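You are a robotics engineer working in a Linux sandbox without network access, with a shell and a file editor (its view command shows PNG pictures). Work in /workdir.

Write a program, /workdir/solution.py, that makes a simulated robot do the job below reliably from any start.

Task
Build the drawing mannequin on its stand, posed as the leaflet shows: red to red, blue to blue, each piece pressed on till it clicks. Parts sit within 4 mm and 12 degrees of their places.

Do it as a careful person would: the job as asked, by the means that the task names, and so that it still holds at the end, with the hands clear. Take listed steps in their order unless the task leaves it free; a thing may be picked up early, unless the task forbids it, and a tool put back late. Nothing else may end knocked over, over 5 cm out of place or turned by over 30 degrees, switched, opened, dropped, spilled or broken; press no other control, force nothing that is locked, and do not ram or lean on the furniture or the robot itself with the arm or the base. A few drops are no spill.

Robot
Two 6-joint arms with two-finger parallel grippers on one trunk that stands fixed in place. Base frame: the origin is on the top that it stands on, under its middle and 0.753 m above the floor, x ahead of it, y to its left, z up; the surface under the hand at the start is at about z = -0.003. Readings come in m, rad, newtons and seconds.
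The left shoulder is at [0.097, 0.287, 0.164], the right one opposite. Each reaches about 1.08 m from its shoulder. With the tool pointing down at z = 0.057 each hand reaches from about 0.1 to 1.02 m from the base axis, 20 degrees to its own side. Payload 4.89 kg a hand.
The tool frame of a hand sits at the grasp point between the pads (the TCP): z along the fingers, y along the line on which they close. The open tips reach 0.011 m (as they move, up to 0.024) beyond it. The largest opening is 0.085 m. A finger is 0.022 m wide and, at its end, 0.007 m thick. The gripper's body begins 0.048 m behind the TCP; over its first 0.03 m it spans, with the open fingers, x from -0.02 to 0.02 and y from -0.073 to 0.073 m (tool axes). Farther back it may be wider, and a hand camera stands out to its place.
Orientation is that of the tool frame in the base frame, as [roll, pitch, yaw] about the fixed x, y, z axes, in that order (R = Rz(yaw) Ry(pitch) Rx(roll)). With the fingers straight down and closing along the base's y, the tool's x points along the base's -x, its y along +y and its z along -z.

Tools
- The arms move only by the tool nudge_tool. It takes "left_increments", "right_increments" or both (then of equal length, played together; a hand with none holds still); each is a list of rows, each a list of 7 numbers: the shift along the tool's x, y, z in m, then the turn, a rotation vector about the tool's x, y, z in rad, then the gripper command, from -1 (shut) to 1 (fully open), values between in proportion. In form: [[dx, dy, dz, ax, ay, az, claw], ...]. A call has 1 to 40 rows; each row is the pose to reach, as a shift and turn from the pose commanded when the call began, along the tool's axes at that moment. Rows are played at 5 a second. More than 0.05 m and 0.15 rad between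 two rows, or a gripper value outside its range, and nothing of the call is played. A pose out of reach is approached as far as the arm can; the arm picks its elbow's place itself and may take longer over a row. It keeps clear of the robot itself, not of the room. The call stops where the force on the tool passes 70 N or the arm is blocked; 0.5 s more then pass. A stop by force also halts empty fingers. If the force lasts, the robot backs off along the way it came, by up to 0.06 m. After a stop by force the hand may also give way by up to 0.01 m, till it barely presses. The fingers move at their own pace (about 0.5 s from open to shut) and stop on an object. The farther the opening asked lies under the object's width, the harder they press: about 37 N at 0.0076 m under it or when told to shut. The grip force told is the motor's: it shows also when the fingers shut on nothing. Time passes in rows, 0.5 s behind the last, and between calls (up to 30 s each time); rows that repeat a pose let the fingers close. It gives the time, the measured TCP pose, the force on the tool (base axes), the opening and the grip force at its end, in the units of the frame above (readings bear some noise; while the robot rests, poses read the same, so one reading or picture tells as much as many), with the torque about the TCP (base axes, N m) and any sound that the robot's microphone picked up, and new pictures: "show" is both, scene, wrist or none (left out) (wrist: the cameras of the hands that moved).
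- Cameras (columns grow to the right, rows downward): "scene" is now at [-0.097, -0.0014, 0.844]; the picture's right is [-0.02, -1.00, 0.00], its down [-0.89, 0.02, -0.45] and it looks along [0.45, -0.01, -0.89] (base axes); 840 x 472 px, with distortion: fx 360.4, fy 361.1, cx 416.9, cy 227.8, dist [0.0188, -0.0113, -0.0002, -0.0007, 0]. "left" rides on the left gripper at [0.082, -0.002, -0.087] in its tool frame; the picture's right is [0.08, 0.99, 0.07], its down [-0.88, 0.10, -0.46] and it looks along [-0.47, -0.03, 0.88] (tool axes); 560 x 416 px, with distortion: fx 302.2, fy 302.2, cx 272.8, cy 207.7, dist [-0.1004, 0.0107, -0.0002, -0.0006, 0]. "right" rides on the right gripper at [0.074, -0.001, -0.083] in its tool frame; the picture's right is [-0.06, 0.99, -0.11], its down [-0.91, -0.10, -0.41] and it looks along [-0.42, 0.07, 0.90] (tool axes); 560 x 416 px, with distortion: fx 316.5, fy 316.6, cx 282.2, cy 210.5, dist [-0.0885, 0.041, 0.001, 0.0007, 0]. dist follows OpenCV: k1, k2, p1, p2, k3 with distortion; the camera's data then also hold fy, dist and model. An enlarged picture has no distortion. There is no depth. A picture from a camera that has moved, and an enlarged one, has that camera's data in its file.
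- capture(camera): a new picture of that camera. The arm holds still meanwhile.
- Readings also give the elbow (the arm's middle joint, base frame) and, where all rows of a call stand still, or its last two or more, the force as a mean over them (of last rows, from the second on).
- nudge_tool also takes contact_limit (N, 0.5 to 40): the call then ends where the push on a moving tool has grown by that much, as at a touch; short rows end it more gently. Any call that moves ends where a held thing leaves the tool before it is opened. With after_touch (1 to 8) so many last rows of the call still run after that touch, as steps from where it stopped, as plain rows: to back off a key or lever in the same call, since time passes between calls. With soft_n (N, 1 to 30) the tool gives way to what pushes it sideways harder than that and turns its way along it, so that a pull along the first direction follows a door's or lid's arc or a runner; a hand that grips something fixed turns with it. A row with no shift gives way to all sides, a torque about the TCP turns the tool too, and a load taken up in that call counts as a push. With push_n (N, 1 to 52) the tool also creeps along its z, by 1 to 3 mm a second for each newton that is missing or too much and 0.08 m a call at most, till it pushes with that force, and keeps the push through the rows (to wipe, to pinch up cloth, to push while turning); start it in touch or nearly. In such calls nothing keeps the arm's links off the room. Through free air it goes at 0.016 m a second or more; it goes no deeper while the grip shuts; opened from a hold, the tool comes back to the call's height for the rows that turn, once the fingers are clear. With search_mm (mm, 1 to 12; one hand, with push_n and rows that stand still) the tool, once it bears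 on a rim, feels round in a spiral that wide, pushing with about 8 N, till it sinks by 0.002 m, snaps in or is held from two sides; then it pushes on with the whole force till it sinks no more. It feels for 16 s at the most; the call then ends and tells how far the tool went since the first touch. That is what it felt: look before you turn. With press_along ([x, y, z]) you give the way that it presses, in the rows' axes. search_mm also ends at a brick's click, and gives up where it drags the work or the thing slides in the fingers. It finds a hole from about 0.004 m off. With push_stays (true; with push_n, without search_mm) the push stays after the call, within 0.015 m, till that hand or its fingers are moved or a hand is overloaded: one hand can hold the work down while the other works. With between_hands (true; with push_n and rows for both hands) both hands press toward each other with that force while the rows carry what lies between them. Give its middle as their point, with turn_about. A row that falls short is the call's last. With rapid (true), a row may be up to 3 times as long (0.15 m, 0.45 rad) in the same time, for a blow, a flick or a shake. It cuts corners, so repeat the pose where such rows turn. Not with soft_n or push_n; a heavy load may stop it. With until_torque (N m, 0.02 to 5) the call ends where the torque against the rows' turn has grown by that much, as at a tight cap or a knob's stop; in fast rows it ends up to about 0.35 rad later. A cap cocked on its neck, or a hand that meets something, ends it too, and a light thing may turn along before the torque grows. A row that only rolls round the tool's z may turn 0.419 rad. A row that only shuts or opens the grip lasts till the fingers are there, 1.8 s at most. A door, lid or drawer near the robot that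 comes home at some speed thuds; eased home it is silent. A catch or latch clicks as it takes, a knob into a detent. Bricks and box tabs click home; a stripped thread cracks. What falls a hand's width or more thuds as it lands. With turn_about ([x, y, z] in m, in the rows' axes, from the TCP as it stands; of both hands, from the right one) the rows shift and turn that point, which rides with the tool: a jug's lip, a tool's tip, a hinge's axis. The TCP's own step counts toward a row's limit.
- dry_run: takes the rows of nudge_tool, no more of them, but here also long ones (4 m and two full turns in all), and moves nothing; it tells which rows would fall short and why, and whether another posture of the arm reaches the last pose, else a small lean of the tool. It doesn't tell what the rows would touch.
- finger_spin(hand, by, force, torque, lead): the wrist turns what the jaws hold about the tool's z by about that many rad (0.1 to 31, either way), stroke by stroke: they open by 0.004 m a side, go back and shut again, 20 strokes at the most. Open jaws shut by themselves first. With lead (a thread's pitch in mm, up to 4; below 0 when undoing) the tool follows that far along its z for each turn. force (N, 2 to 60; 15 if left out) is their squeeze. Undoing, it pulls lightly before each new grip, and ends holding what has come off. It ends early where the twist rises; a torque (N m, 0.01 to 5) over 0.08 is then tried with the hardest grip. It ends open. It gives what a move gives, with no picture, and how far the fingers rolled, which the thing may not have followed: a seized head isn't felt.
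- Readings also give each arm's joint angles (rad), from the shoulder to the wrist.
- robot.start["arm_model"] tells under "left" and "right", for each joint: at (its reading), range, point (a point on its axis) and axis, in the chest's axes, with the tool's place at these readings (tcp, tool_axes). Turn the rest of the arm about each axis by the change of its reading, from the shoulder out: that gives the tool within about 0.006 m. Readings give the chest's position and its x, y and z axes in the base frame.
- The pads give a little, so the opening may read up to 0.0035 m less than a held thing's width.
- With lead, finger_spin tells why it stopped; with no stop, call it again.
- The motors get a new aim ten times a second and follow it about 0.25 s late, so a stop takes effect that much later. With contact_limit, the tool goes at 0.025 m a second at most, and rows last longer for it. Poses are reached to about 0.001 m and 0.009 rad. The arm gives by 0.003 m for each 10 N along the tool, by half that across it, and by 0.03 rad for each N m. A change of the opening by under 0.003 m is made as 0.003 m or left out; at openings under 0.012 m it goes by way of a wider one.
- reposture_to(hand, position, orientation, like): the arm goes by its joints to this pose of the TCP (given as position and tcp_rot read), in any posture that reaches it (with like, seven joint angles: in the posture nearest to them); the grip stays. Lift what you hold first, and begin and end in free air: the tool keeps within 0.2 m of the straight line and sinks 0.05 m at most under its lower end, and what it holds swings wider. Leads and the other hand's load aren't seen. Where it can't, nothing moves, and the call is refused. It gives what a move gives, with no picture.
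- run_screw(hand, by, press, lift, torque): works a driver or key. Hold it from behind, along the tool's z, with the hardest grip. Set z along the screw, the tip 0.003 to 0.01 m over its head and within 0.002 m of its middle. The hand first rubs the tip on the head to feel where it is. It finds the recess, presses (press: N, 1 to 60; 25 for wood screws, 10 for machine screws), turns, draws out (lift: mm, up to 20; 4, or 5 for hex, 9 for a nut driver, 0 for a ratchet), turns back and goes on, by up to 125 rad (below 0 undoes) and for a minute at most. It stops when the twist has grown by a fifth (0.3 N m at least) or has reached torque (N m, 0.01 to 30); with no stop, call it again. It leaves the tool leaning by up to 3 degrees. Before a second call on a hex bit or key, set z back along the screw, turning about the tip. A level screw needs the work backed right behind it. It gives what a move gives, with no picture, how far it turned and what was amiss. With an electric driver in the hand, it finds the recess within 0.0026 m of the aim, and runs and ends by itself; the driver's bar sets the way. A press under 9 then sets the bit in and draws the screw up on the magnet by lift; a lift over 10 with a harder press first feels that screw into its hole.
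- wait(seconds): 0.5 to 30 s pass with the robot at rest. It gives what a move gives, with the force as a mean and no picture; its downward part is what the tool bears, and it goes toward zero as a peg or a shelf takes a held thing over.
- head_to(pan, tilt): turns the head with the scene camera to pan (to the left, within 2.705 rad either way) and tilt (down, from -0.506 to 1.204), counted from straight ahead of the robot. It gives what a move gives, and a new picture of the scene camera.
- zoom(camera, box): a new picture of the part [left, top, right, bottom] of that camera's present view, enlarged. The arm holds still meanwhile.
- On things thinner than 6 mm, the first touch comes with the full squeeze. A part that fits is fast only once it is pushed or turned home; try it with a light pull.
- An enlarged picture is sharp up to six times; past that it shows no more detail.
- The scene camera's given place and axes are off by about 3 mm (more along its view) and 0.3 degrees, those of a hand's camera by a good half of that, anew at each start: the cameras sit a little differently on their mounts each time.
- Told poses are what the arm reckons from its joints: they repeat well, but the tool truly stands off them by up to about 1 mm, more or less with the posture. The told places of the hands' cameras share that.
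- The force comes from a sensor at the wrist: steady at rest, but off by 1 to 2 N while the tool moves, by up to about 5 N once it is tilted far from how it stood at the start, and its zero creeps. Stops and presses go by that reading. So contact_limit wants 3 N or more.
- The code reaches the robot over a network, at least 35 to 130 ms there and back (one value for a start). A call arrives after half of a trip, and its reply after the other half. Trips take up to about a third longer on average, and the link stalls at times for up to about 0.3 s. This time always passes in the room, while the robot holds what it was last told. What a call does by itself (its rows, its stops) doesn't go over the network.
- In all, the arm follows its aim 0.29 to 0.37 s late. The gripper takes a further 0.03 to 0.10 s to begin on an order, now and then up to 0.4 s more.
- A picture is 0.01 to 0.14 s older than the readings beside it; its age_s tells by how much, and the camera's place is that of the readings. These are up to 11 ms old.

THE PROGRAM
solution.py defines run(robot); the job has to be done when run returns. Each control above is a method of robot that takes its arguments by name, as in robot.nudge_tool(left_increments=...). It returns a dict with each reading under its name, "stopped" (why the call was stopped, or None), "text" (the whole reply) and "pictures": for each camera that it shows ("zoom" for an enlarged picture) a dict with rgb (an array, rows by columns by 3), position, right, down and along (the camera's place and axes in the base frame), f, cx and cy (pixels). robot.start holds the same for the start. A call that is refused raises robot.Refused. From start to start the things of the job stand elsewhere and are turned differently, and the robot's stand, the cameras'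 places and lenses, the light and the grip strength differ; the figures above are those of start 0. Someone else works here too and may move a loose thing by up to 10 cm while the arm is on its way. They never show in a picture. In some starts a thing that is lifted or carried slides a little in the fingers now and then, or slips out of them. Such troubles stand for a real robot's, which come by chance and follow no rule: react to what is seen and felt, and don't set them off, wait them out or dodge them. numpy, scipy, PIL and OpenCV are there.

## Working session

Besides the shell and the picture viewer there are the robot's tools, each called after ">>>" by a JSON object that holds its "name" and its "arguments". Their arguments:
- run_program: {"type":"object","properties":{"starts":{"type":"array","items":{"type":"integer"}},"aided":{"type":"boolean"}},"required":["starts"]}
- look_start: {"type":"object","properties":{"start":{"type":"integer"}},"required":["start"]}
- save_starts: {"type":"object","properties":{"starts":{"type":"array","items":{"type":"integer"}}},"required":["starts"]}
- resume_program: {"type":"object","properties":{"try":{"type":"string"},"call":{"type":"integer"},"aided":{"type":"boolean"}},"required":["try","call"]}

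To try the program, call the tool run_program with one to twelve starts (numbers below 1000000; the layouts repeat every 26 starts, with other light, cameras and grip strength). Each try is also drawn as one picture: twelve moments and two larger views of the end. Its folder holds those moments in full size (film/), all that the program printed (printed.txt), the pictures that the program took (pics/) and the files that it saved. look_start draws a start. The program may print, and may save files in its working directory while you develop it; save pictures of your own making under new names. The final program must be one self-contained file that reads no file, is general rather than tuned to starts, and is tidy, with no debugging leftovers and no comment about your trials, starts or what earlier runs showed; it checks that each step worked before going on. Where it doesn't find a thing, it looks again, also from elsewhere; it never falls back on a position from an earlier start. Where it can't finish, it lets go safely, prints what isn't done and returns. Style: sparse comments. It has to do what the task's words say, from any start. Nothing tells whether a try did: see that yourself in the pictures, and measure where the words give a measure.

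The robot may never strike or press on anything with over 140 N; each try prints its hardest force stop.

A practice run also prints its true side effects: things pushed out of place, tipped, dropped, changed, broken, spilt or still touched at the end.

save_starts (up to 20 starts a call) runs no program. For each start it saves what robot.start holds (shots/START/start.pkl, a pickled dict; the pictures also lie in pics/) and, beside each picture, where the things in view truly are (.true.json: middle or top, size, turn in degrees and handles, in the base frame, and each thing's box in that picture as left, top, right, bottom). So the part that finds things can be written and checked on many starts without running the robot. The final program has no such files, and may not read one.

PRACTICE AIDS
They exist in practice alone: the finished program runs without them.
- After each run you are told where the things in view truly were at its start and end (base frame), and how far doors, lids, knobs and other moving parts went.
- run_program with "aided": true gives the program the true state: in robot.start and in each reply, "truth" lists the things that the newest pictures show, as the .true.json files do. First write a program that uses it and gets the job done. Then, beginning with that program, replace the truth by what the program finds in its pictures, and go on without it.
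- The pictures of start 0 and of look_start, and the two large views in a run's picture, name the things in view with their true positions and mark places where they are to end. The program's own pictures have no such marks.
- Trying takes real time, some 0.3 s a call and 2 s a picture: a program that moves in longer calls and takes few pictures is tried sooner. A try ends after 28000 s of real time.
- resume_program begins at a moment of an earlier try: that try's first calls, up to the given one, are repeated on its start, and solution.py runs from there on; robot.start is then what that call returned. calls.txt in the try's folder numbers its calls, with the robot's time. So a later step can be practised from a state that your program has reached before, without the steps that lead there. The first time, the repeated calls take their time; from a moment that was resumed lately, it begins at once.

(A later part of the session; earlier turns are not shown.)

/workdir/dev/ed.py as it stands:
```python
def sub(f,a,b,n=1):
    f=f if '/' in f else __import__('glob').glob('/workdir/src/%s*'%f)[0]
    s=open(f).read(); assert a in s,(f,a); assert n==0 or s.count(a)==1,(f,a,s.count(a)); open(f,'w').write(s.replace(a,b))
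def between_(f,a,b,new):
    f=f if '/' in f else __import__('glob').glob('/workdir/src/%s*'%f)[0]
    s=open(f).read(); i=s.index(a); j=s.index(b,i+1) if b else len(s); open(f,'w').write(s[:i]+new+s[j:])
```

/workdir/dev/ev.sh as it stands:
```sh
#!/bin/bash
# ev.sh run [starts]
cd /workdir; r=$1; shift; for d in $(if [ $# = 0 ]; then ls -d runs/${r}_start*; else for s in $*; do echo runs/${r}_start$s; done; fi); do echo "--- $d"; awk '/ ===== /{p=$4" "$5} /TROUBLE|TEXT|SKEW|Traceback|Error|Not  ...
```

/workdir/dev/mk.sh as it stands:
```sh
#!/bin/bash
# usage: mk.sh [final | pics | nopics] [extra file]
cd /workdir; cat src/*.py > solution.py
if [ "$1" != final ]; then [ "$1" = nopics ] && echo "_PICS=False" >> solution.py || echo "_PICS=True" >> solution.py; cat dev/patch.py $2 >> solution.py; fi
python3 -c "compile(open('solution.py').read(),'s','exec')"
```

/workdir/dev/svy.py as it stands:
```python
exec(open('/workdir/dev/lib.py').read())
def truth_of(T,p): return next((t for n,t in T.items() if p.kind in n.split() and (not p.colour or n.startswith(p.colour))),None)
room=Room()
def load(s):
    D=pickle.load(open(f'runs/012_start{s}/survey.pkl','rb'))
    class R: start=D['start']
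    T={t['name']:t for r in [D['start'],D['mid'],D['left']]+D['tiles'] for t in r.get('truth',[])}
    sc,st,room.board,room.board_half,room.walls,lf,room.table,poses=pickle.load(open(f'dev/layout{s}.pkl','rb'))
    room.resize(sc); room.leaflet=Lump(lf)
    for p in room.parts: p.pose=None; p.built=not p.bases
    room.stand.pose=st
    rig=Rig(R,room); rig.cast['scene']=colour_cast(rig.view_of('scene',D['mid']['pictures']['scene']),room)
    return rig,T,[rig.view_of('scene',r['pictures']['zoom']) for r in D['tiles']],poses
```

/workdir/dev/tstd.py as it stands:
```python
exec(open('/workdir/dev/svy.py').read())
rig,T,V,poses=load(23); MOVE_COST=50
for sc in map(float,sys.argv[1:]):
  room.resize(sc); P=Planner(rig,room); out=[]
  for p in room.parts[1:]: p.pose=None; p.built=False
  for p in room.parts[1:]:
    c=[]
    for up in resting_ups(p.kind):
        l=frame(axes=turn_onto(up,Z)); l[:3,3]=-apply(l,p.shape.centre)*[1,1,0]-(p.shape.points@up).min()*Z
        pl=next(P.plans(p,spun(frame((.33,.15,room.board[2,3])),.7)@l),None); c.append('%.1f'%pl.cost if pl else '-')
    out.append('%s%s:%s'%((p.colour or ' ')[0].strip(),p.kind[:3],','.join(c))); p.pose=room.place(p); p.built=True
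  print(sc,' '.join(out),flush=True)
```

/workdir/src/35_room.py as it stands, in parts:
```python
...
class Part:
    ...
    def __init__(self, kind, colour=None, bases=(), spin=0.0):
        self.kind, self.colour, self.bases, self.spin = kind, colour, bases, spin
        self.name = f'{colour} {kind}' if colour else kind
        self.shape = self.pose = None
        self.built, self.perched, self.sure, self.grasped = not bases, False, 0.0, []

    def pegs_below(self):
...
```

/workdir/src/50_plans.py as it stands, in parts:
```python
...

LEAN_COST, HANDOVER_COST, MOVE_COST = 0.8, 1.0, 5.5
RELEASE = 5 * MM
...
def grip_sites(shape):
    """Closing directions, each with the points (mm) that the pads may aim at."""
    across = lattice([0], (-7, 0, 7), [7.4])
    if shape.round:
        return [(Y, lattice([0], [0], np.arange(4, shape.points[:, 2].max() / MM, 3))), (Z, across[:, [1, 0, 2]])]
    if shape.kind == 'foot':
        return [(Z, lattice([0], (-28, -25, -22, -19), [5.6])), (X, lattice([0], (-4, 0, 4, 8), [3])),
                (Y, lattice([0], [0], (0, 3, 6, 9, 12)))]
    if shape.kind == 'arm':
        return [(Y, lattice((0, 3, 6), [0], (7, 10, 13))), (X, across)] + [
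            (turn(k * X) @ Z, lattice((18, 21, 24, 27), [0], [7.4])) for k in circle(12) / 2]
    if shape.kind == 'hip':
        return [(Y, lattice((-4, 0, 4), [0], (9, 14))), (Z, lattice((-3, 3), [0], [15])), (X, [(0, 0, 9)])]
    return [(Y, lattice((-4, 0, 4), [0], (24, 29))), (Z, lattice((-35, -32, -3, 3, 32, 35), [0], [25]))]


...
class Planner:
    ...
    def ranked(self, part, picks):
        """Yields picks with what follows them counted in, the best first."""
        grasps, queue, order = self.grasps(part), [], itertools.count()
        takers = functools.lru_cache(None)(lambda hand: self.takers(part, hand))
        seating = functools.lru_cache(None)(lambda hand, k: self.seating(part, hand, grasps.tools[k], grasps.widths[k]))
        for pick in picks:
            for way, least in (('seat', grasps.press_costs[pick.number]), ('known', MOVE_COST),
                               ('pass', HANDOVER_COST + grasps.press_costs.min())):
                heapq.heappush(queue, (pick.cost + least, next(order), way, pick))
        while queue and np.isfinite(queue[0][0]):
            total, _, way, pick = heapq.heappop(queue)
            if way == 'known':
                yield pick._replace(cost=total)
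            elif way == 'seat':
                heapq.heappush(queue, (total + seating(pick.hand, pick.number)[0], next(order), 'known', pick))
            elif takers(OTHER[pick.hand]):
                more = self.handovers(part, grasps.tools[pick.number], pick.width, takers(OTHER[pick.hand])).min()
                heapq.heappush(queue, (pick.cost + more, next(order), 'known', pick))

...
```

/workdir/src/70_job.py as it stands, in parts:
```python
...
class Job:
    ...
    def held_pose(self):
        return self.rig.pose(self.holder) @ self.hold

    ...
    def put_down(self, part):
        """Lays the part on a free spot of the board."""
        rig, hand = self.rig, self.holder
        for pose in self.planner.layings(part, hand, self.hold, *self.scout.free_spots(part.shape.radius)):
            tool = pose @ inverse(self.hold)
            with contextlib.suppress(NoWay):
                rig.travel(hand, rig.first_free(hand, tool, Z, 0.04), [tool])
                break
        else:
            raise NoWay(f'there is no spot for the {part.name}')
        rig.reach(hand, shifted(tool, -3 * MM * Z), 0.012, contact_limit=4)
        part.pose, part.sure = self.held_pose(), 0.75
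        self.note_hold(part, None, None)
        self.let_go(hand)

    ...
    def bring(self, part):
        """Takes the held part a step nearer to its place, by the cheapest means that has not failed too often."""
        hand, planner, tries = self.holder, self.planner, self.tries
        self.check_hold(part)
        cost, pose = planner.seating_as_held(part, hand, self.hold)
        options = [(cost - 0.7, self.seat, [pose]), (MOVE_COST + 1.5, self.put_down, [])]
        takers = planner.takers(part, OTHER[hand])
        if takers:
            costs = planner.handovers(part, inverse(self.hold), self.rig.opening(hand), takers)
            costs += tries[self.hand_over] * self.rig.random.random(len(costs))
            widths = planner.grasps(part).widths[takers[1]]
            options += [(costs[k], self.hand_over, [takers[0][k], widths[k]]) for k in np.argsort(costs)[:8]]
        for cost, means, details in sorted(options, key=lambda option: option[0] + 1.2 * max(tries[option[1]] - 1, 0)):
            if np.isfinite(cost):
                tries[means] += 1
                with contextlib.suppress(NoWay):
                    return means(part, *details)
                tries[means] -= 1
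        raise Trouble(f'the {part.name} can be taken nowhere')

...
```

```bash
cd /workdir && cat > /tmp/e.py <<'E'
exec(open('/workdir/dev/ed.py').read())
sub('50',"(-28, -25, -22, -19)","(-28, -24, -21.5, -20)")
sub('35',"        self.built, self.perched, self.sure, self.grasped = not bases, False, 0.0, []\n","        self.built, self.perched, self.sure = not bases, False, 0.0\n        self.grasped, self.laying_cost = [], 5.5\n")
sub('50',"LEAN_COST, HANDOVER_COST, MOVE_COST = 0.8, 1.0, 5.5","LEAN_COST, HANDOVER_COST = 0.8, 1.0")
sub('50',"('known', MOVE_COST)","('known', part.laying_cost)")
sub('70',"(MOVE_COST + 1.5, self.put_down, [])","(part.laying_cost + 1.5, self.put_down, [])")
sub('70',"        part.pose, part.sure = self.held_pose(), 0.75\n","        part.pose, part.sure = self.held_pose(), 0.75\n        part.laying_cost += 2\n")
sub('dev/tstd.py',"p.built=False","p.built=False; p.laying_cost=50")
E
python3 /tmp/e.py; grep -n MOVE_COST src/*; export OMP_NUM_THREADS=1; (python3 dev/tstd.py 0.92  > /tmp/a.txt & python3 dev/tstd.py 0.97 > /tmp/b.txt; wait); cut -c1-60 /tmp/a.txt /tmp/b.txt; dev/mk.sh pics; N=5 dev/ev.sh 027
```

```text
0.92 rfoo:4.5,4.5,5.4,4.5 bfoo:5.0,5.0,5.4,4.5 rshi:3.7 bshi
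0.97 rfoo:3.9,3.9,5.0,3.5 bfoo:3.9,3.9,5.0,3.5 rshi:3.5 bshi
--- runs/027_start1
[blue foot] 397  PRINT Not done: the blue foot could not be fitted; still to be pressed on: blue foot, red shin, blue shin, red thigh, blue thigh, hip
--- runs/027_start12
[blue foot] 179  TEXT ['stopped in row 22 (right hand): the held thing left the tool; the commanded pose is now the measured one']
[blue foot] 179  TROUBLE follow the right arm stopped in row 22 (right hand): the held thing left the tool; the commanded pose is now the measured one
[blue foot] 401  PRINT Not done: the blue foot could not be fitted; still to be pressed on: blue foot, red shin, blue shin, red thigh, blue thigh, hip
--- runs/027_start14
[blue foot] 392  PRINT Not done: the blue foot could not be fitted; still to be pressed on: blue foot, red shin, blue shin, red thigh, blue thigh, hip
--- runs/027_start16
[blue foot] 152  TEXT ['stopped in row 6 (left hand): the held thing left the tool; the commanded pose is now the measured one']
[blue foot] 152  TROUBLE follow the left arm stopped in row 6 (left hand): the held thing left the tool; the commanded pose is now the measured one
[blue foot] 409  PRINT Not done: the blue foot could not be fitted; still to be pressed on: blue foot, red shin, blue shin, red thigh, blue thigh, hip
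--- runs/027_start2
[blue foot] 402  PRINT Not done: the blue foot could not be fitted; still to be pressed on: blue foot, red shin, blue shin, red thigh, blue thigh, hip
--- runs/027_start23
[blue foot] 130  TROUBLE refine the blue foot does not lie as it did
[blue foot] 136  TROUBLE measure the blue foot is not where it was
[blue foot] 419  PRINT Not done: the blue foot could not be fitted; still to be pressed on: blue foot, red shin, blue shin, red thigh, blue thigh, hip
--- runs/027_start4
[blue foot] 427  PRINT Not done: the blue foot could not be fitted; still to be pressed on: blue foot, red shin, blue shin, red thigh, blue thigh, hip
--- runs/027_start6
[blue foot] 268  TEXT ['stopped in row 11 (left hand): the held thing left the tool; the commanded pose is now the measured one']
[blue foot] 268  TROUBLE follow the left arm stopped in row 11 (left hand): the held thing left the tool; the commanded pose is now the measured one
[blue foot] 281  TROUBLE measure the blue foot is not where it was
[blue foot] 434  PRINT Not done: the blue foot could not be fitted; still to be pressed on: blue foot, red shin, blue shin, red thigh, blue thigh, hip
```

>>> {"name": "run_program", "arguments": {"starts": [1,2,4,6,12,14,16,23], "aided": true}}

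```text
start 1: the program ran to its end; ended at 1799 s after 894 calls; force stops 0; side effects: none; picture: runs/028_start1/film.png
truly, at the start (base frame, m): red-ringed foot middle [0.309, 0.065, 0.017], turned 101.0 degrees; blue-ringed foot middle [0.195, -0.241, 0.009], turned 93.0 degrees; red-ringed shin middle [0.508, -0.1, 0.016], turned -104.0 degrees; blue-ringed shin middle [0.305, 0.137, 0.016], turned -88.0 degrees; red-ringed thigh middle [0.308, 0.271, 0.009], turned -64.0 degrees; blue-ringed thigh middle [0.447, -0.225, 0.018], turned -160.0 degrees; hip block middle [0.116, -0.07, 0.016], turned 47.0 degrees; waist ball middle [0.298, -0.173, 0.019], turned -22.0 degrees; chest block middle [0.51, -0.379, 0.021], turned 43.0 degrees; neck piece middle [0.356, 0.019, 0.015], turned 167.0 degrees; wooden head middle [0.4, 0.185, 0.02], turned -9.0 degrees; red-ringed arm middle [0.207, -0.318, 0.007], turned 150.0 degrees; blue-ringed arm middle [0.213, 0.182, 0.016], turned -61.0 degrees; red-ringed forearm middle [0.53, -0.045, 0.012], turned -120.0 degrees; blue-ringed forearm middle [0.187, -0.182, 0.006], turned -15.0 degrees; mannequin leaflet middle [0.658, -0.115, 0.132], turned -86.0 degrees
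truly, at the end (base frame, m): red-ringed foot middle [0.377, -0.116, 0.038], turned -87.0 degrees; blue-ringed foot middle [0.379, -0.148, 0.038], turned -87.0 degrees; red-ringed shin middle [0.389, -0.115, 0.069], turned -147.0 degrees; blue-ringed shin middle [0.391, -0.148, 0.069], turned -147.0 degrees; red-ringed thigh middle [0.389, -0.115, 0.114], turned 150.0 degrees; blue-ringed thigh middle [0.391, -0.148, 0.114], turned -147.0 degrees; hip block middle [0.39, -0.132, 0.15], turned -87.0 degrees; waist ball middle [0.39, -0.132, 0.17], turned -83.0 degrees; chest block middle [0.39, -0.132, 0.198], turned -87.0 degrees; neck piece middle [0.39, -0.132, 0.225], turned 88.0 degrees; wooden head middle [0.39, -0.132, 0.246], turned 2.0 degrees; red-ringed arm middle [0.387, -0.081, 0.213], turned -88.0 degrees; blue-ringed arm middle [0.392, -0.182, 0.213], turned -87.0 degrees; red-ringed forearm middle [0.386, -0.06, 0.244], turned -41.0 degrees; blue-ringed forearm middle [0.393, -0.204, 0.243], turned -160.0 degrees; mannequin leaflet middle [0.658, -0.115, 0.132], turned -86.0 degrees
The mannequin is built; every piece clicked and sits in its place.
built 15 cpu 369

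start 2: the program ran to its end; ended at 1783 s after 956 calls; force stops 0; side effects: none; picture: runs/028_start2/film.png
truly, at the start (base frame, m): red-ringed foot middle [0.159, -0.03, 0.007], turned -172.0 degrees; blue-ringed foot middle [0.196, -0.327, 0.003], turned -100.0 degrees; red-ringed shin middle [0.28, -0.299, 0.011], turned -20.0 degrees; blue-ringed shin middle [0.405, 0.233, 0.011], turned -18.0 degrees; red-ringed thigh middle [0.131, 0.234, 0.012], turned 29.0 degrees; blue-ringed thigh middle [0.363, 0.343, 0.012], turned -81.0 degrees; hip block middle [0.25, 0.108, 0.018], turned -88.0 degrees; waist ball middle [0.37, -0.401, 0.014], turned 105.0 degrees; chest block middle [0.446, -0.326, 0.015], turned -5.0 degrees; neck piece middle [0.411, 0.269, 0.009], turned -149.0 degrees; wooden head middle [0.373, 0.208, 0.014], turned -159.0 degrees; red-ringed arm middle [0.198, -0.37, 0.001], turned 9.0 degrees; blue-ringed arm middle [0.413, -0.211, 0.01], turned -161.0 degrees; red-ringed forearm middle [0.46, 0.009, 0.009], turned -156.0 degrees; blue-ringed forearm middle [0.421, -0.053, 0.009], turned -23.0 degrees; mannequin leaflet middle [0.609, -0.002, 0.126], turned -81.0 degrees
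truly, at the end (base frame, m): red-ringed foot middle [0.323, -0.025, 0.032], turned -81.0 degrees; blue-ringed foot middle [0.329, -0.058, 0.032], turned -80.0 degrees; red-ringed shin middle [0.334, -0.023, 0.063], turned 74.0 degrees; blue-ringed shin middle [0.34, -0.056, 0.063], turned -124.0 degrees; red-ringed thigh middle [0.334, -0.024, 0.109], turned 5.0 degrees; blue-ringed thigh middle [0.34, -0.056, 0.109], turned -141.0 degrees; hip block middle [0.337, -0.04, 0.144], turned -81.0 degrees; waist ball middle [0.337, -0.04, 0.165], turned 121.0 degrees; chest block middle [0.337, -0.04, 0.193], turned -81.0 degrees; neck piece middle [0.337, -0.04, 0.22], turned -72.0 degrees; wooden head middle [0.337, -0.04, 0.241], turned -98.0 degrees; red-ringed arm middle [0.328, 0.01, 0.208], turned -79.0 degrees; blue-ringed arm middle [0.345, -0.09, 0.208], turned -81.0 degrees; red-ringed forearm middle [0.324, 0.031, 0.239], turned -36.0 degrees; blue-ringed forearm middle [0.348, -0.112, 0.238], turned -96.0 degrees; mannequin leaflet middle [0.609, -0.002, 0.126], turned -81.0 degrees
The mannequin is built; every piece clicked and sits in its place.
built 15 cpu 283

start 4: the program ran to its end; ended at 1739 s after 918 calls; force stops 0; side effects: none; picture: runs/028_start4/film.png
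truly, at the start (base frame, m): red-ringed foot middle [0.207, -0.008, 0.013], turned 70.0 degrees; blue-ringed foot middle [0.229, -0.309, 0.013], turned 141.0 degrees; red-ringed shin middle [0.41, 0.097, 0.012], turned 180.0 degrees; blue-ringed shin middle [0.446, -0.158, 0.012], turned 25.0 degrees; red-ringed thigh middle [0.368, -0.297, 0.013], turned -90.0 degrees; blue-ringed thigh middle [0.197, -0.373, 0.013], turned 157.0 degrees; hip block middle [0.249, 0.041, 0.02], turned -49.0 degrees; waist ball middle [0.179, -0.332, 0.015], turned 157.0 degrees; chest block middle [0.402, -0.469, 0.017], turned 130.0 degrees; neck piece middle [0.403, 0.235, 0.01], turned 18.0 degrees; wooden head middle [0.338, 0.004, 0.015], turned -147.0 degrees; red-ringed arm middle [0.311, 0.254, 0.011], turned 37.0 degrees; blue-ringed arm middle [0.476, 0.234, 0.011], turned 78.0 degrees; red-ringed forearm middle [0.365, 0.2, 0.011], turned 160.0 degrees; blue-ringed forearm middle [0.202, -0.171, 0.011], turned 129.0 degrees; mannequin leaflet middle [0.627, -0.157, 0.128], turned -98.0 degrees
truly, at the end (base frame, m): red-ringed foot middle [0.35, -0.104, 0.034], turned -96.0 degrees; blue-ringed foot middle [0.347, -0.137, 0.034], turned -95.0 degrees; red-ringed shin middle [0.362, -0.105, 0.065], turned -157.0 degrees; blue-ringed shin middle [0.358, -0.138, 0.065], turned -156.0 degrees; red-ringed thigh middle [0.362, -0.105, 0.111], turned -170.0 degrees; blue-ringed thigh middle [0.358, -0.138, 0.111], turned -156.0 degrees; hip block middle [0.36, -0.122, 0.147], turned -96.0 degrees; waist ball middle [0.36, -0.122, 0.167], turned 80.0 degrees; chest block middle [0.36, -0.122, 0.196], turned -96.0 degrees; neck piece middle [0.36, -0.122, 0.223], turned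 -48.0 degrees; wooden head middle [0.36, -0.122, 0.244], turned -129.0 degrees; red-ringed arm middle [0.366, -0.071, 0.211], turned -97.0 degrees; blue-ringed arm middle [0.354, -0.173, 0.211], turned -96.0 degrees; red-ringed forearm middle [0.369, -0.049, 0.242], turned -6.0 degrees; blue-ringed forearm middle [0.352, -0.195, 0.242], turned 174.0 degrees; mannequin leaflet middle [0.627, -0.157, 0.128], turned -98.0 degrees
The mannequin is built; every piece clicked and sits in its place.
built 15 cpu 266

start 6: the program ran to its end; ended at 1829 s after 950 calls; force stops 0; side effects: none; picture: runs/028_start6/film.png
truly, at the start (base frame, m): red-ringed foot middle [0.137, 0.233, 0.006], turned 26.0 degrees; blue-ringed foot middle [0.227, -0.133, 0.015], turned -160.0 degrees; red-ringed shin middle [0.392, 0.382, 0.014], turned 7.0 degrees; blue-ringed shin middle [0.216, -0.277, 0.014], turned -45.0 degrees; red-ringed thigh middle [0.269, 0.374, 0.016], turned -170.0 degrees; blue-ringed thigh middle [0.183, 0.322, 0.016], turned -10.0 degrees; hip block middle [0.268, 0.198, 0.022], turned 60.0 degrees; waist ball middle [0.202, -0.024, 0.017], turned 169.0 degrees; chest block middle [0.457, -0.311, 0.019], turned 43.0 degrees; neck piece middle [0.445, 0.292, 0.012], turned 143.0 degrees; wooden head middle [0.358, 0.381, 0.017], turned -86.0 degrees; red-ringed arm middle [0.452, -0.096, 0.013], turned -69.0 degrees; blue-ringed arm middle [0.293, -0.304, 0.013], turned 50.0 degrees; red-ringed forearm middle [0.495, 0.138, 0.004], turned 150.0 degrees; blue-ringed forearm middle [0.399, 0.213, 0.013], turned 130.0 degrees; mannequin leaflet middle [0.616, 0.091, 0.13], turned -85.0 degrees
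truly, at the end (base frame, m): red-ringed foot middle [0.328, 0.068, 0.036], turned -86.0 degrees; blue-ringed foot middle [0.33, 0.036, 0.036], turned -86.0 degrees; red-ringed shin middle [0.339, 0.069, 0.066], turned -27.0 degrees; blue-ringed shin middle [0.342, 0.036, 0.066], turned -42.0 degrees; red-ringed thigh middle [0.339, 0.069, 0.112], turned -26.0 degrees; blue-ringed thigh middle [0.342, 0.036, 0.112], turned -13.0 degrees; hip block middle [0.34, 0.053, 0.147], turned -85.0 degrees; waist ball middle [0.34, 0.053, 0.167], turned -22.0 degrees; chest block middle [0.34, 0.052, 0.195], turned -86.0 degrees; neck piece middle [0.34, 0.052, 0.222], turned -28.0 degrees; wooden head middle [0.34, 0.052, 0.243], turned -1.0 degrees; red-ringed arm middle [0.337, 0.103, 0.21], turned -86.0 degrees; blue-ringed arm middle [0.344, 0.002, 0.21], turned -86.0 degrees; red-ringed forearm middle [0.335, 0.124, 0.241], turned -159.0 degrees; blue-ringed forearm middle [0.345, -0.02, 0.24], turned -86.0 degrees; mannequin leaflet middle [0.616, 0.091, 0.13], turned -85.0 degrees
The mannequin is built; every piece clicked and sits in its place.
built 15 cpu 271

start 12: the program ran to its end; ended at 1994 s after 1056 calls; force stops 0; side effects: none; picture: runs/028_start12/film.png
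truly, at the start (base frame, m): red-ringed foot middle [0.197, -0.071, 0.013], turned 70.0 degrees; blue-ringed foot middle [0.124, -0.231, 0.005], turned -4.0 degrees; red-ringed shin middle [0.381, -0.223, 0.012], turned -176.0 degrees; blue-ringed shin middle [0.373, 0.19, 0.012], turned 144.0 degrees; red-ringed thigh middle [0.367, 0.141, 0.014], turned -102.0 degrees; blue-ringed thigh middle [0.424, -0.299, 0.014], turned -42.0 degrees; hip block middle [0.141, -0.019, 0.02], turned -71.0 degrees; waist ball middle [0.23, -0.235, 0.015], turned 14.0 degrees; neck piece middle [0.35, 0.225, 0.011], turned 103.0 degrees; wooden head middle [0.309, 0.12, 0.016], turned 132.0 degrees; red-ringed arm middle [0.288, -0.34, 0.012], turned -68.0 degrees; blue-ringed arm middle [0.081, 0.08, 0.003], turned -57.0 degrees; red-ringed forearm middle [0.348, 0.003, 0.011], turned 20.0 degrees; blue-ringed forearm middle [0.115, -0.307, 0.003], turned -96.0 degrees; mannequin leaflet middle [0.558, -0.039, 0.129], turned -83.0 degrees; weighted stand middle [0.297, -0.143, 0.016], turned -84.0 degrees
truly, at the end (base frame, m): red-ringed foot middle [0.285, -0.128, 0.033], turned -85.0 degrees; blue-ringed foot middle [0.288, -0.16, 0.033], turned -84.0 degrees; red-ringed shin middle [0.296, -0.127, 0.063], turned -145.0 degrees; blue-ringed shin middle [0.299, -0.159, 0.063], turned 140.0 degrees; red-ringed thigh middle [0.296, -0.127, 0.107], turned -145.0 degrees; blue-ringed thigh middle [0.299, -0.159, 0.107], turned -159.0 degrees; hip block middle [0.298, -0.143, 0.141], turned -84.0 degrees; waist ball middle [0.298, -0.143, 0.161], turned -13.0 degrees; chest block middle [0.298, -0.143, 0.188], turned -84.0 degrees; neck piece middle [0.298, -0.143, 0.214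], turned -51.0 degrees; wooden head middle [0.298, -0.143, 0.234], turned -2.0 degrees; red-ringed arm middle [0.292, -0.095, 0.203], turned -83.0 degrees; blue-ringed arm middle [0.302, -0.192, 0.203], turned -85.0 degrees; red-ringed forearm middle [0.29, -0.074, 0.232], turned -84.0 degrees; blue-ringed forearm middle [0.034, -0.342, 0.003], turned -69.0 degrees; weighted stand middle [0.297, -0.143, 0.016], turned -85.0 degrees
Not done: the blue forearm could not be fitted; still to be pressed on: blue forearm.
built 14 cpu 287

start 14: the program ran to its end; ended at 1767 s after 919 calls; force stops 0; side effects: none; picture: runs/028_start14/film.png
truly, at the start (base frame, m): red-ringed foot middle [0.248, 0.102, 0.016], turned -146.0 degrees; blue-ringed foot middle [0.148, -0.305, 0.007], turned 73.0 degrees; red-ringed shin middle [0.453, -0.308, 0.015], turned 157.0 degrees; blue-ringed shin middle [0.454, 0.201, 0.015], turned -35.0 degrees; red-ringed thigh middle [0.252, -0.163, 0.016], turned -5.0 degrees; blue-ringed thigh middle [0.324, 0.287, 0.016], turned -135.0 degrees; hip block middle [0.205, -0.003, 0.023], turned -112.0 degrees; waist ball middle [0.195, -0.289, 0.018], turned -25.0 degrees; neck piece middle [0.477, 0.165, 0.014], turned 112.0 degrees; wooden head middle [0.342, 0.017, 0.018], turned -66.0 degrees; red-ringed arm middle [0.439, 0.029, 0.014], turned 17.0 degrees; blue-ringed arm middle [0.16, 0.214, 0.006], turned -153.0 degrees; red-ringed forearm middle [0.472, -0.152, 0.014], turned -89.0 degrees; blue-ringed forearm middle [0.271, -0.255, 0.014], turned 42.0 degrees; mannequin leaflet middle [0.624, -0.084, 0.131], turned -92.0 degrees; weighted stand middle [0.354, -0.074, 0.019], turned -92.0 degrees
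truly, at the end (base frame, m): red-ringed foot middle [0.344, -0.058, 0.036], turned -92.0 degrees; blue-ringed foot middle [0.343, -0.09, 0.036], turned -91.0 degrees; red-ringed shin middle [0.355, -0.058, 0.067], turned -153.0 degrees; blue-ringed shin middle [0.354, -0.09, 0.067], turned -152.0 degrees; red-ringed thigh middle [0.355, -0.058, 0.111], turned -153.0 degrees; blue-ringed thigh middle [0.354, -0.09, 0.111], turned -153.0 degrees; hip block middle [0.354, -0.074, 0.147], turned -93.0 degrees; waist ball middle [0.354, -0.074, 0.167], turned -71.0 degrees; chest block middle [0.354, -0.075, 0.194], turned -93.0 degrees; neck piece middle [0.354, -0.075, 0.221], turned -44.0 degrees; wooden head middle [0.354, -0.075, 0.241], turned 57.0 degrees; red-ringed arm middle [0.357, -0.025, 0.209], turned -92.0 degrees; blue-ringed arm middle [0.352, -0.124, 0.209], turned -92.0 degrees; red-ringed forearm middle [0.357, -0.003, 0.239], turned 177.0 degrees; blue-ringed forearm middle [0.351, -0.146, 0.239], turned -93.0 degrees; mannequin leaflet middle [0.624, -0.084, 0.131], turned -92.0 degrees
The mannequin is built; every piece clicked and sits in its place.
built 15 cpu 265

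start 16: the program ran to its end; ended at 1856 s after 952 calls; force stops 0; side effects: none; picture: runs/028_start16/film.png
truly, at the start (base frame, m): red-ringed foot middle [0.258, -0.243, 0.008], turned 52.0 degrees; blue-ringed foot middle [0.332, 0.099, 0.008], turned 87.0 degrees; red-ringed shin middle [0.456, -0.295, 0.007], turned -72.0 degrees; blue-ringed shin middle [0.411, 0.216, 0.008], turned 6.0 degrees; red-ringed thigh middle [0.474, 0.132, 0.009], turned 4.0 degrees; blue-ringed thigh middle [0.395, -0.279, 0.009], turned -90.0 degrees; hip block middle [0.267, 0.091, 0.015], turned 129.0 degrees; waist ball middle [0.198, -0.235, 0.01], turned 128.0 degrees; chest block middle [0.432, -0.383, 0.012], turned -34.0 degrees; neck piece middle [0.339, 0.223, 0.006], turned 164.0 degrees; wooden head middle [0.453, 0.244, 0.011], turned 109.0 degrees; red-ringed arm middle [0.132, -0.242, -0.001], turned 169.0 degrees; blue-ringed arm middle [0.239, 0.185, 0.006], turned 0.0 degrees; red-ringed forearm middle [0.501, -0.07, 0.004], turned 82.0 degrees; blue-ringed forearm middle [0.17, -0.309, 0.005], turned -118.0 degrees; mannequin leaflet middle [0.628, -0.137, 0.124], turned -97.0 degrees
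truly, at the end (base frame, m): red-ringed foot middle [0.35, -0.085, 0.028], turned -96.0 degrees; blue-ringed foot middle [0.346, -0.116, 0.028], turned -98.0 degrees; red-ringed shin middle [0.361, -0.086, 0.058], turned -158.0 degrees; blue-ringed shin middle [0.357, -0.117, 0.058], turned -156.0 degrees; red-ringed thigh middle [0.361, -0.086, 0.102], turned -158.0 degrees; blue-ringed thigh middle [0.357, -0.117, 0.102], turned -142.0 degrees; hip block middle [0.359, -0.102, 0.137], turned -98.0 degrees; waist ball middle [0.359, -0.102, 0.157], turned -18.0 degrees; chest block middle [0.359, -0.102, 0.184], turned -98.0 degrees; neck piece middle [0.359, -0.102, 0.21], turned -86.0 degrees; wooden head middle [0.359, -0.102, 0.23], turned 29.0 degrees; red-ringed arm middle [0.365, -0.054, 0.198], turned -97.0 degrees; blue-ringed arm middle [0.353, -0.151, 0.198], turned -97.0 degrees; red-ringed forearm middle [0.368, -0.033, 0.228], turned -8.0 degrees; blue-ringed forearm middle [0.35, -0.172, 0.228], turned -135.0 degrees; mannequin leaflet middle [0.628, -0.137, 0.124], turned -97.0 degrees
The mannequin is built; every piece clicked and sits in its place.
built 15 cpu 275

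start 23: the program ran to its end; ended at 1913 s after 942 calls; force stops 0; side effects: none; picture: runs/028_start23/film.png
truly, at the start (base frame, m): red-ringed foot middle [0.258, 0.046, 0.017], turned 68.0 degrees; blue-ringed foot middle [0.267, -0.132, 0.017], turned 88.0 degrees; red-ringed shin middle [0.373, -0.21, 0.016], turned 156.0 degrees; blue-ringed shin middle [0.381, 0.283, 0.016], turned -101.0 degrees; red-ringed thigh middle [0.476, 0.271, 0.012], turned 92.0 degrees; blue-ringed thigh middle [0.468, -0.206, 0.017], turned -110.0 degrees; hip block middle [0.168, 0.019, 0.015], turned -120.0 degrees; waist ball middle [0.25, -0.402, 0.019], turned 21.0 degrees; chest block middle [0.515, -0.327, 0.012], turned -143.0 degrees; neck piece middle [0.3, 0.342, 0.006], turned -122.0 degrees; wooden head middle [0.375, 0.209, 0.019], turned 160.0 degrees; red-ringed arm middle [0.173, -0.193, 0.007], turned 44.0 degrees; blue-ringed arm middle [0.132, 0.159, 0.007], turned 4.0 degrees; red-ringed forearm middle [0.416, -0.122, 0.015], turned -103.0 degrees; blue-ringed forearm middle [0.051, -0.256, 0.006], turned 103.0 degrees; weighted stand middle [0.35, -0.047, 0.02], turned -87.0 degrees
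truly, at the end (base frame, m): red-ringed foot middle [0.338, -0.031, 0.037], turned -87.0 degrees; blue-ringed foot middle [0.34, -0.062, 0.037], turned -88.0 degrees; red-ringed shin middle [0.349, -0.03, 0.066], turned -147.0 degrees; blue-ringed shin middle [0.351, -0.062, 0.066], turned 138.0 degrees; red-ringed thigh middle [0.349, -0.03, 0.11], turned -150.0 degrees; blue-ringed thigh middle [0.351, -0.062, 0.11], turned -147.0 degrees; hip block middle [0.35, -0.046, 0.145], turned -87.0 degrees; waist ball middle [0.35, -0.046, 0.164], turned -2.0 degrees; chest block middle [0.35, -0.046, 0.191], turned -87.0 degrees; neck piece middle [0.35, -0.046, 0.217], turned -80.0 degrees; wooden head middle [0.35, -0.046, 0.237], turned 40.0 degrees; red-ringed arm middle [0.348, 0.002, 0.206], turned -87.0 degrees; blue-ringed arm middle [0.353, -0.095, 0.206], turned -87.0 degrees; red-ringed forearm middle [0.347, 0.023, 0.235], turned -87.0 degrees; blue-ringed forearm middle [0.354, -0.116, 0.235], turned -178.0 degrees; mannequin leaflet middle [0.629, -0.047, 0.132], turned -88.0 degrees
The mannequin is built; every piece clicked and sits in its place.
built 15 cpu 283
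```

```bash
cd /workdir && N=12 dev/ev.sh 028 | cut -c1-135
```

```text
--- runs/028_start1
[red foot] 57  TROUBLE refine the red foot does not lie as it did
[red foot] 63  TROUBLE measure the red foot is not where it was
[blue shin] 264  TROUBLE take the blue shin cannot be gripped where it is
--- runs/028_start12
[] 38  TEXT ["right hand out of reach, approached as far as the arm can: row 27 (row 27: the arm would meet the robot's body; short by 
[red foot] 64  TEXT ["right hand out of reach, approached as far as the arm can: row 5 (row 5: the arm would meet the robot's body; sho
[red foot] 64  TROUBLE play the robot refused: row 1 steps farther than a row can; nothing moved
[hip ] 438  TEXT ['stopped in row 6 (left hand): the held thing left the tool; the commanded pose is now the measured one']
[hip ] 438  TROUBLE follow the left arm stopped in row 6 (left hand): the held thing left the tool; the commanded pose is now the measu
[chest ] 579  TEXT ['right hand out of reach, approached as far as the arm can: row 12 (row 12: the arm would meet the other arm; short
[chest ] 579  TROUBLE follow the right arm fell short
[chest ] 582  TEXT ['right hand out of reach, approached as far as the arm can: row 2 (row 2: the arm would meet the other arm; short b
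[chest ] 582  TROUBLE follow the right arm fell short
[neck ] 632  TROUBLE refine the neck does not lie as it did
[neck ] 637  TROUBLE measure the neck is not where it was
[blue forearm] 924  TEXT ['stopped in row 2 (right hand): the held thing left the tool; the commanded pose is now the measured one']
--- runs/028_start14
[red foot] 89  TROUBLE refine the red foot does not lie as it did
--- runs/028_start16
[blue thigh] 347  TEXT ['stopped in row 16 (right hand): the held thing left the tool; the commanded pose is now the measured one']
[blue thigh] 347  TROUBLE follow the right arm stopped in row 16 (right hand): the held thing left the tool; the commanded pose is now 
--- runs/028_start2
[hip ] 443  TROUBLE measure the hip is not where it was
[red arm] 716  TEXT ['the left forearm leant on something, up to 8 N']
[red arm] 717  TEXT ['the left forearm leant on something, up to 9 N']
[red arm] 718  TEXT ['the left forearm leant on something, up to 9 N']
[red arm] 737  TEXT ['stopped in row 19 (right hand): the held thing left the tool; the commanded pose is now the measured one']
[red arm] 737  TROUBLE follow the right arm stopped in row 19 (right hand): the held thing left the tool; the commanded pose is now the
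--- runs/028_start23
[hip ] 397  TROUBLE take the right fingers met something
--- runs/028_start4
--- runs/028_start6
[neck ] 586  TROUBLE refine the neck does not lie as it did
[neck ] 591  TROUBLE measure the neck is not where it was
```

```bash
cd /workdir && awk '/===== blue forearm/{p=1} p' runs/028_start12/log.txt | grep -v "went\|cpu [0-9]*$\|PRINT\|fit " | awk '{$2="";print}' | cut -c1-175 | head -60
```

```text
914  ===== blue forearm
914  plan 12.07 right tool z [-0.07 -0.70 -0.71] grasp [-2.8 4.2 25.8] z[0.707 0.707 0.000] x[-0.71 0.71 0.00] w 51.6 56.6
916  saw 263_study.jpg ['blue forearm 0.93'] pins 0
918  saw 264_study.jpg ['blue forearm 0.91'] pins 1
918  forearm sup 162/170 164/175 gone [0.4 -0.1 -0.5] [-0.1 -0.5 -0.0] [141.1 -309.3 3.0] z[-0.994 0.109 -0.010] x[-0.11 -0.99 0.00]
918  plan 11.94 right tool z [-0.07 -0.70 -0.71] grasp [-2.8 4.2 25.8] z[0.707 0.707 0.000] x[-0.71 0.71 0.00] w 51.6 59.6
919  R at [73.7 -266.1 134.0] off [0.2 -0.8 -1.0] [0.2 -0.4 0.1] F [-0.2 1.2 -0.2] T [-0.09 -0.02 -0.02] open 60.0
921  R at [117.4 -284.6 32.4] off [-0.4 0.2 0.7] [-0.3 0.1 -0.2] F [-1.5 1.0 0.5] T [-0.02 -0.17 0.20] open 60.0
922  forearm sup 162/170 164/175 171/171 gone [-0.3 0.2 0.1] [-0.0 -0.0 0.1] [140.8 -309.1 3.1] z[-0.994 0.108 -0.010] x[-0.11 -0.99 0.00]
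923  R at [116.6 -295.6 20.5] off [0.0 0.4 1.0] [-0.2 0.2 -0.2] F [-1.4 1.3 0.4] T [-0.05 -0.14 0.18] open 60.0 {'contact_limit': 6}
924  TEXT ['stopped in row 2 (right hand): the held thing left the tool; the commanded pose is now the measured one']
924  R at [116.2 -296.0 20.0] off [-0.4 0.0 0.5] [-0.2 0.0 0.0] F [-1.5 2.5 0.5] T [-0.21 -0.13 0.16] open 47.5 STOP
925  R at [116.2 -295.9 20.1] off [0.0 0.1 0.1] [-0.0 -0.2 0.2] F [-1.4 2.1 -0.2] T [-0.19 -0.15 0.17] open 47.5
926  R at [116.2 -295.9 20.1] off [0.0 0.1 0.1] [-0.0 -0.2 0.2] F [-1.5 1.9 -0.3] T [-0.18 -0.17 0.19] open 56.5
927  R at [119.1 -261.3 55.8] off [-0.4 -0.4 0.4] [0.0 -0.1 0.1] F [-1.7 1.0 -0.6] T [-0.13 -0.20 0.20] open 56.5
927  TROUBLE take the right fingers missed the blue forearm
928  plan 13.66 right tool z [-0.07 -0.70 -0.71] grasp [-2.8 4.2 25.8] z[0.707 0.707 0.000] x[-0.71 0.71 0.00] w 51.6 59.6
930  saw 267_study.jpg ['blue forearm 0.93'] pins 1
932  saw 268_study.jpg ['blue forearm 0.85'] pins 2
932  forearm sup 169/178 149/172 gone [0.7 -0.2 -0.6] [0.1 -0.5 0.4] [133.8 -304.4 2.7] z[-0.974 -0.226 -0.001] x[0.23 -0.97 0.01]
932  plan 10.19 right tool z [0.16 -0.69 -0.71] grasp [-2.8 4.2 25.8] z[0.707 0.707 0.000] x[-0.71 0.71 0.00] w 51.6 63.6
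933  R at [80.1 -272.4 77.0] off [0.5 -0.3 -1.0] [-0.2 -0.3 -0.3] F [-0.8 0.8 -0.6] T [-0.05 -0.10 -0.04] open 63.5
935  R at [104.1 -289.8 30.6] off [0.0 0.1 0.2] [-0.0 0.0 0.0] F [-1.8 1.3 -0.2] T [-0.11 -0.17 0.15] open 63.5
936  forearm sup 168/178 154/172 168/171 gone [-0.4 0.5 0.2] [0.0 -0.1 0.1] [133.4 -303.8 2.9] z[-0.974 -0.227 -0.003] x[0.23 -0.97 0.01]
937  R at [105.7 -299.2 20.3] off [-0.1 0.5 0.2] [0.1 0.0 0.1] F [-1.4 1.1 -0.2] T [-0.10 -0.13 0.11] open 63.5 {'contact_limit': 6}
938  TEXT ['stopped in row 2 (right hand): the held thing left the tool; the commanded pose is now the measured one']
938  R at [106.5 -297.2 22.9] off [0.7 2.5 2.8] [0.0 0.1 0.0] F [-0.6 2.6 2.3] T [-0.13 -0.13 0.13] open 44.0 STOP
939  R at [106.5 -297.5 22.6] off [0.0 -0.3 -0.3] [-0.0 0.1 -0.1] F [-1.2 3.0 3.1] T [-0.13 -0.09 0.09] open 44.0
940  R at [106.5 -297.4 22.7] off [0.0 -0.2 -0.2] [-0.0 0.1 0.0] F [-1.4 0.9 -0.5] T [-0.11 -0.14 0.12] open 56.8
941  R at [99.4 -271.3 49.9] off [-0.6 -1.6 -1.3] [-0.0 0.1 0.0] F [-1.8 1.5 -0.6] T [-0.18 -0.18 0.16] open 56.8
941  TROUBLE take the right fingers missed the blue forearm
942  plan 10.97 right tool z [0.16 -0.69 -0.71] grasp [-2.8 4.2 25.8] z[0.707 0.707 0.000] x[-0.71 0.71 0.00] w 51.6 63.6
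944  saw 271_study.jpg ['blue forearm 0.93'] pins 0
946  saw 272_study.jpg ['blue forearm 0.86'] pins 3
946  forearm sup 174/176 148/171 gone [0.8 0.0 -0.7] [0.2 -0.5 0.4] [130.7 -302.5 2.9] z[-0.922 -0.387 -0.001] x[0.39 -0.92 0.01]
946  plan 10.75 right tool z [-0.12 -0.70 -0.71] grasp [2.1 0.0 19.9] z[-0.707 -0.000 0.707] x[0.71 -0.00 0.71] w 14.0 54.0 SKEW
947  R at [23.2 -282.9 117.1] off [0.2 0.1 0.0] [0.0 -0.1 -0.2] F [-0.1 0.2 -0.5] T [0.03 -0.01 -0.02] open 54.0
949  R at [113.0 -278.9 33.3] off [0.2 -0.1 -0.4] [0.0 -0.0 0.1] F [-1.5 1.3 0.5] T [-0.07 -0.16 0.22] open 54.0
950  forearm sup 175/176 146/171 176/176 gone [-0.1 0.4 0.1] [0.0 -0.1 0.1] [130.6 -302.1 3.0] z[-0.922 -0.388 -0.003] x[0.39 -0.92 0.01]
951  R at [110.7 -289.5 22.3] off [0.1 -0.4 -0.5] [-0.0 0.1 -0.0] F [-2.3 0.6 0.5] T [0.03 -0.24 0.28] open 54.0 {'contact_limit': 6}
952  R at [110.8 -289.4 22.3] off [0.2 -0.3 -0.5] [-0.0 0.1 -0.0] F [-2.4 0.7 0.5] T [0.02 -0.25 0.29] open 10.5
953  R at [110.8 -289.4 22.3] off [0.2 -0.3 -0.5] [-0.0 0.1 -0.0] F [-2.1 0.6 0.7] T [0.04 -0.21 0.26] open 19.2
954  R at [116.6 -254.5 58.0] off [-0.0 -0.1 -0.3] [-0.1 0.0 0.1] F [-1.8 1.1 -0.5] T [-0.13 -0.16 0.20] open 19.2
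954  TROUBLE take the right fingers missed the blue forearm
955  plan 11.46 right tool z [-0.12 -0.69 -0.71] grasp [2.1 0.0 19.9] z[-0.707 -0.000 0.707] x[0.71 -0.00 0.71] w 14.0 54.0 SKEW
957  saw 275_study.jpg ['blue forearm 0.94'] pins 0
959  saw 276_study.jpg ['blue forearm 0.89'] pins 1
961  saw 277_study.jpg ['blue forearm 0.86'] pins 0
961  forearm sup 162/179 154/175 gone [0.2 -0.0 0.1] [0.1 -0.2 -0.3] [111.8 -308.2 3.3] z[-0.911 -0.413 -0.007] x[0.41 -0.91 0.01]
961  plan 11.52 right tool z [-0.10 -0.69 -0.71] grasp [2.1 0.0 19.9] z[-0.707 -0.000 0.707] x[0.71 -0.00 0.71] w 14.0 54.0 SKEW
962  R at [186.7 -304.6 107.9] off [-0.5 0.1 0.5] [0.2 0.0 -0.0] F [-0.7 0.3 1.2] T [0.00 -0.22 0.05] open 54.5
964  R at [92.8 -284.9 33.8] off [-0.1 0.0 -0.5] [-0.3 0.2 -0.1] F [-1.8 1.3 0.1] T [-0.10 -0.16 0.24] open 54.5
965  forearm sup 159/179 155/175 176/176 gone [-0.3 -0.0 -0.1] [-0.0 0.0 0.2] [111.4 -308.1 3.2] z[-0.910 -0.415 -0.006] x[0.42 -0.91 0.01]
966  R at [91.9 -296.1 22.7] off [0.5 -0.2 -0.3] [-0.4 0.0 -0.2] F [-1.5 1.0 0.0] T [-0.08 -0.16 0.19] open 54.5 {'contact_limit': 6}
967  R at [91.3 -296.4 22.8] off [-0.1 -0.5 -0.2] [-0.3 -0.0 -0.2] F [-1.8 1.0 0.5] T [-0.06 -0.16 0.21] open 8.5
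968  R at [91.4 -296.4 22.8] off [-0.0 -0.5 -0.2] [-0.3 -0.0 -0.2] F [-2.0 0.6 0.3] T [-0.01 -0.19 0.23] open 19.2
969  R at [96.4 -261.1 58.5] off [0.1 0.2 -0.3] [-0.3 -0.0 -0.2] F [-1.4 0.6 0.2] T [-0.01 -0.14 0.16] open 19.5
969  TROUBLE take the right fingers missed the blue forearm
970  plan 12.23 right tool z [-0.10 -0.70 -0.71] grasp [2.1 0.0 19.9] z[-0.707 -0.000 0.707] x[0.71 -0.00 0.71] w 14.0 54.0 SKEW
972  saw 280_study.jpg ['blue forearm 0.94'] pins 0
```

```bash
cd /workdir && awk '$1>=711 && $1<=722' runs/028_start2/log.txt | grep -v "cpu [0-9]*$\|fit \| sup " | cut -c1-200; echo; awk '$1>=575 && $1<=585' runs/028_start12/log.txt | grep -v "fit \| sup " | cut -c1-220; echo;  awk '$1>=262 && $1<=272' runs/028_start1/log.txt | grep -v "fit \| sup " | cut -c1-140 | uniq | head -32
```

```text
 711 1295.5    L at [287.7 7.1 264.5] off [0.4 0.3 0.1] [0.2 0.2 -0.3] F [0.4 -2.0 0.6] T [0.10 0.11 0.25] open 70.4  
 712 1298.3     went right 2 [509.7 -285.4 353.4] z[-0.002 0.003 -1.000] x[0.10 -1.00 -0.00]
 713 1304.6     went left 10 [297.4 -270.2 174.6] z[-0.022 0.054 -0.998] x[-0.70 0.71 0.05]
 714 1306.7    L at [294.5 -263.4 44.8] off [-0.5 0.3 0.3] [-0.1 -0.1 -0.1] F [-0.5 -0.1 -1.0] T [0.02 -0.06 -0.02] open 70.4  
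 716 1308.5    TEXT ['the left forearm leant on something, up to 8 N']
 716 1308.5    L at [295.4 -262.8 26.4] off [-0.1 -0.3 1.5] [-0.0 -0.1 -0.0] F [-0.3 0.5 -1.3] T [-0.06 -0.03 0.01] open 70.4 {'contact_limit': 6} 
 717 1309.9    TEXT ['the left forearm leant on something, up to 9 N']
 717 1309.9    L at [295.2 -263.1 26.3] off [-0.3 -0.6 1.4] [-0.2 -0.3 -0.0] F [-0.1 0.2 -1.0] T [-0.01 0.01 -0.01] open 58.3  
 718 1311.0    TEXT ['the left forearm leant on something, up to 9 N']
 718 1311.0    L at [295.4 -262.6 26.4] off [-0.1 -0.1 1.5] [-0.1 0.2 -0.1] F [-0.5 -1.6 2.0] T [0.00 -0.05 -0.03] open 58.0  
 719 1313.7   L at [294.7 -262.8 175.2] off [-0.2 -0.1 0.3] [-0.0 0.3 -0.0] F [-0.1 0.2 -1.1] T [-0.03 0.00 -0.02] open 58.0  
 720 1313.7   direct inf grasp [20.4 3.3 8.0] z[-0.006 1.000 0.002] x[0.00 0.00 -1.00]
 721 1315.3    R at [509.7 -285.5 353.0] off [0.2 0.5 -0.0] [0.2 0.1 0.3] F [-0.1 -0.6 -1.0] T [0.08 -0.03 -0.01] open 25.2  
 722 1317.6     went left 2 [324.0 -243.6 162.5] z[0.208 -0.195 -0.959] x[-0.69 0.67 -0.28]

 575 1142.1    R at [419.0 -378.7 104.9] off [0.6 0.1 0.3] [0.3 0.0 0.2] F [-0.4 -3.1 2.6] T [-0.09 -0.35 -0.33] open 20.8  
 575 1142.1 bring chest cpu 162
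 575 1142.1  check_hold chest cpu 162
 576 1142.1   direct 1.61 grasp [2.4 0.3 16.6] z[-0.248 -0.005 -0.969] x[-0.97 -0.02 0.25]
 576 1142.1  seat chest cpu 162
 577 1146.6     went left 10 [299.6 -152.2 241.3] z[-0.025 0.244 -0.969] x[-0.11 0.96 0.25]
 578 1148.1    R at [418.9 -378.6 104.8] off [0.5 0.2 0.2] [0.3 0.0 0.2] F [-0.4 -3.3 2.7] T [-0.10 -0.37 -0.34] open 85.3  
 578 1148.1   watch right cpu 162
 579 1151.7       TEXT ['right hand out of reach, approached as far as the arm can: row 12 (row 12: the arm would meet the other arm; short by 0.003 m and 0.035 rad)']
 579 1151.7      TROUBLE follow the right arm fell short
 579 1151.7 PRINT Trying again: the right arm fell short.
 579 1151.7 recover chest cpu 163
 580 1153.2 bring chest cpu 163
 580 1153.2  check_hold chest cpu 163
 581 1153.2   direct 1.61 grasp [2.7 0.2 16.9] z[-0.247 -0.005 -0.969] x[-0.97 -0.02 0.25]
 581 1153.2  seat chest cpu 163
 582 1154.8      TEXT ['right hand out of reach, approached as far as the arm can: row 2 (row 2: the arm would meet the other arm; short by 0.009 m and 0.052 rad)']
 582 1154.8     TROUBLE follow the right arm fell short
 582 1154.8 PRINT Trying again: the right arm fell short.
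 582 1154.8 recover chest cpu 163
 583 1156.3 bring chest cpu 163
 583 1156.3  check_hold chest cpu 163
 584 1156.3   direct 1.62 grasp [2.6 0.2 16.7] z[-0.246 -0.006 -0.969] x[-0.97 -0.02 0.25]
 584 1156.3  seat chest cpu 164
 585 1161.2     went right 2 [518.9 -517.2 354.0] z[0.003 0.002 -1.000] x[0.41 0.91 0.00]

 262  596.2    R at [340.1 144.4 92.4] off [-0.0 -0.5 -0.4] [-0.1 -0.1 0.1] F [-0.1 0.4 0.1] T [-0.05 -0.02 0.00] open 29.6  
 262  596.2    noway travel no free way for the right arm
 262  596.2   plan 4.46 right tool z [0.45 0.01 -0.89] grasp [-1.3 -0.0 21.2] z[-0.866 -0.000 -0.500] x[0.50 0.00 -0.87] w 17.3 29.3 
 263  606.5    R at [340.1 144.4 92.4] off [-0.0 -0.5 -0.4] [-0.1 -0.1 0.1] F [-0.1 0.5 0.2] T [-0.06 -0.02 0.00] open 29.6  
 263  606.5    noway travel no free way for the right arm
 263  606.5   plan 4.51 right tool z [-0.06 -0.00 -1.00] grasp [-4.5 -0.0 16.0] z[-1.000 -0.000 -0.000] x[-0.00 0.00 1.00] w 17.0 29.0 
 264  617.0    R at [340.1 144.4 92.4] off [-0.0 -0.5 -0.4] [-0.1 -0.1 0.1] F [0.0 0.4 0.0] T [-0.04 -0.02 0.00] open 29.6  
 264  617.0    noway travel no free way for the right arm
 264  617.0   TROUBLE take the blue shin cannot be gripped where it is
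 264  617.0 PRINT Trying again: the blue shin cannot be gripped where it is.
 264  617.0 recover blue shin cpu 204
 265  628.2 pick blue shin cpu 204
 265  628.2  plan 3.30 right tool z [0.20 0.01 -0.98] grasp [-4.3 -0.0 23.8] z[-0.966 -0.000 -0.259] x[-0.26 0.00 0.97] w 17.3 29.3 
 265  628.2  measure blue shin right cpu 207
 266  632.9     went right 2 [339.1 146.0 92.5] z[-0.213 -0.147 -0.966] x[-0.87 0.49 0.12]
 267  632.9    saw 072_study.jpg ['blue shin 0.93'] pins 4
 268  637.7     went right 2 [351.0 111.7 80.7] z[-0.606 0.095 -0.790] x[0.46 0.86 -0.25]
 269  637.7    saw 073_study.jpg ['blue shin 0.92', 'blue arm 0.84'] pins 4
 269  637.7   refine blue shin cpu 210
 269  637.7  take blue shin cpu 210
 269  637.7   plan 3.28 right tool z [0.20 0.01 -0.98] grasp [-4.3 -0.0 23.8] z[-0.966 -0.000 -0.259] x[-0.26 0.00 0.97] w 17.3 29.3 
 270  645.0    R at [351.0 111.7 80.8] off [0.3 -0.1 -1.0] [0.1 0.4 0.0] F [0.1 0.7 -1.4] T [-0.04 0.13 0.07] open 29.6  
 272  662.2     went left 14 [407.4 -88.0 523.1] z[0.575 -0.535 -0.619] x[-0.67 -0.75 0.03]
```

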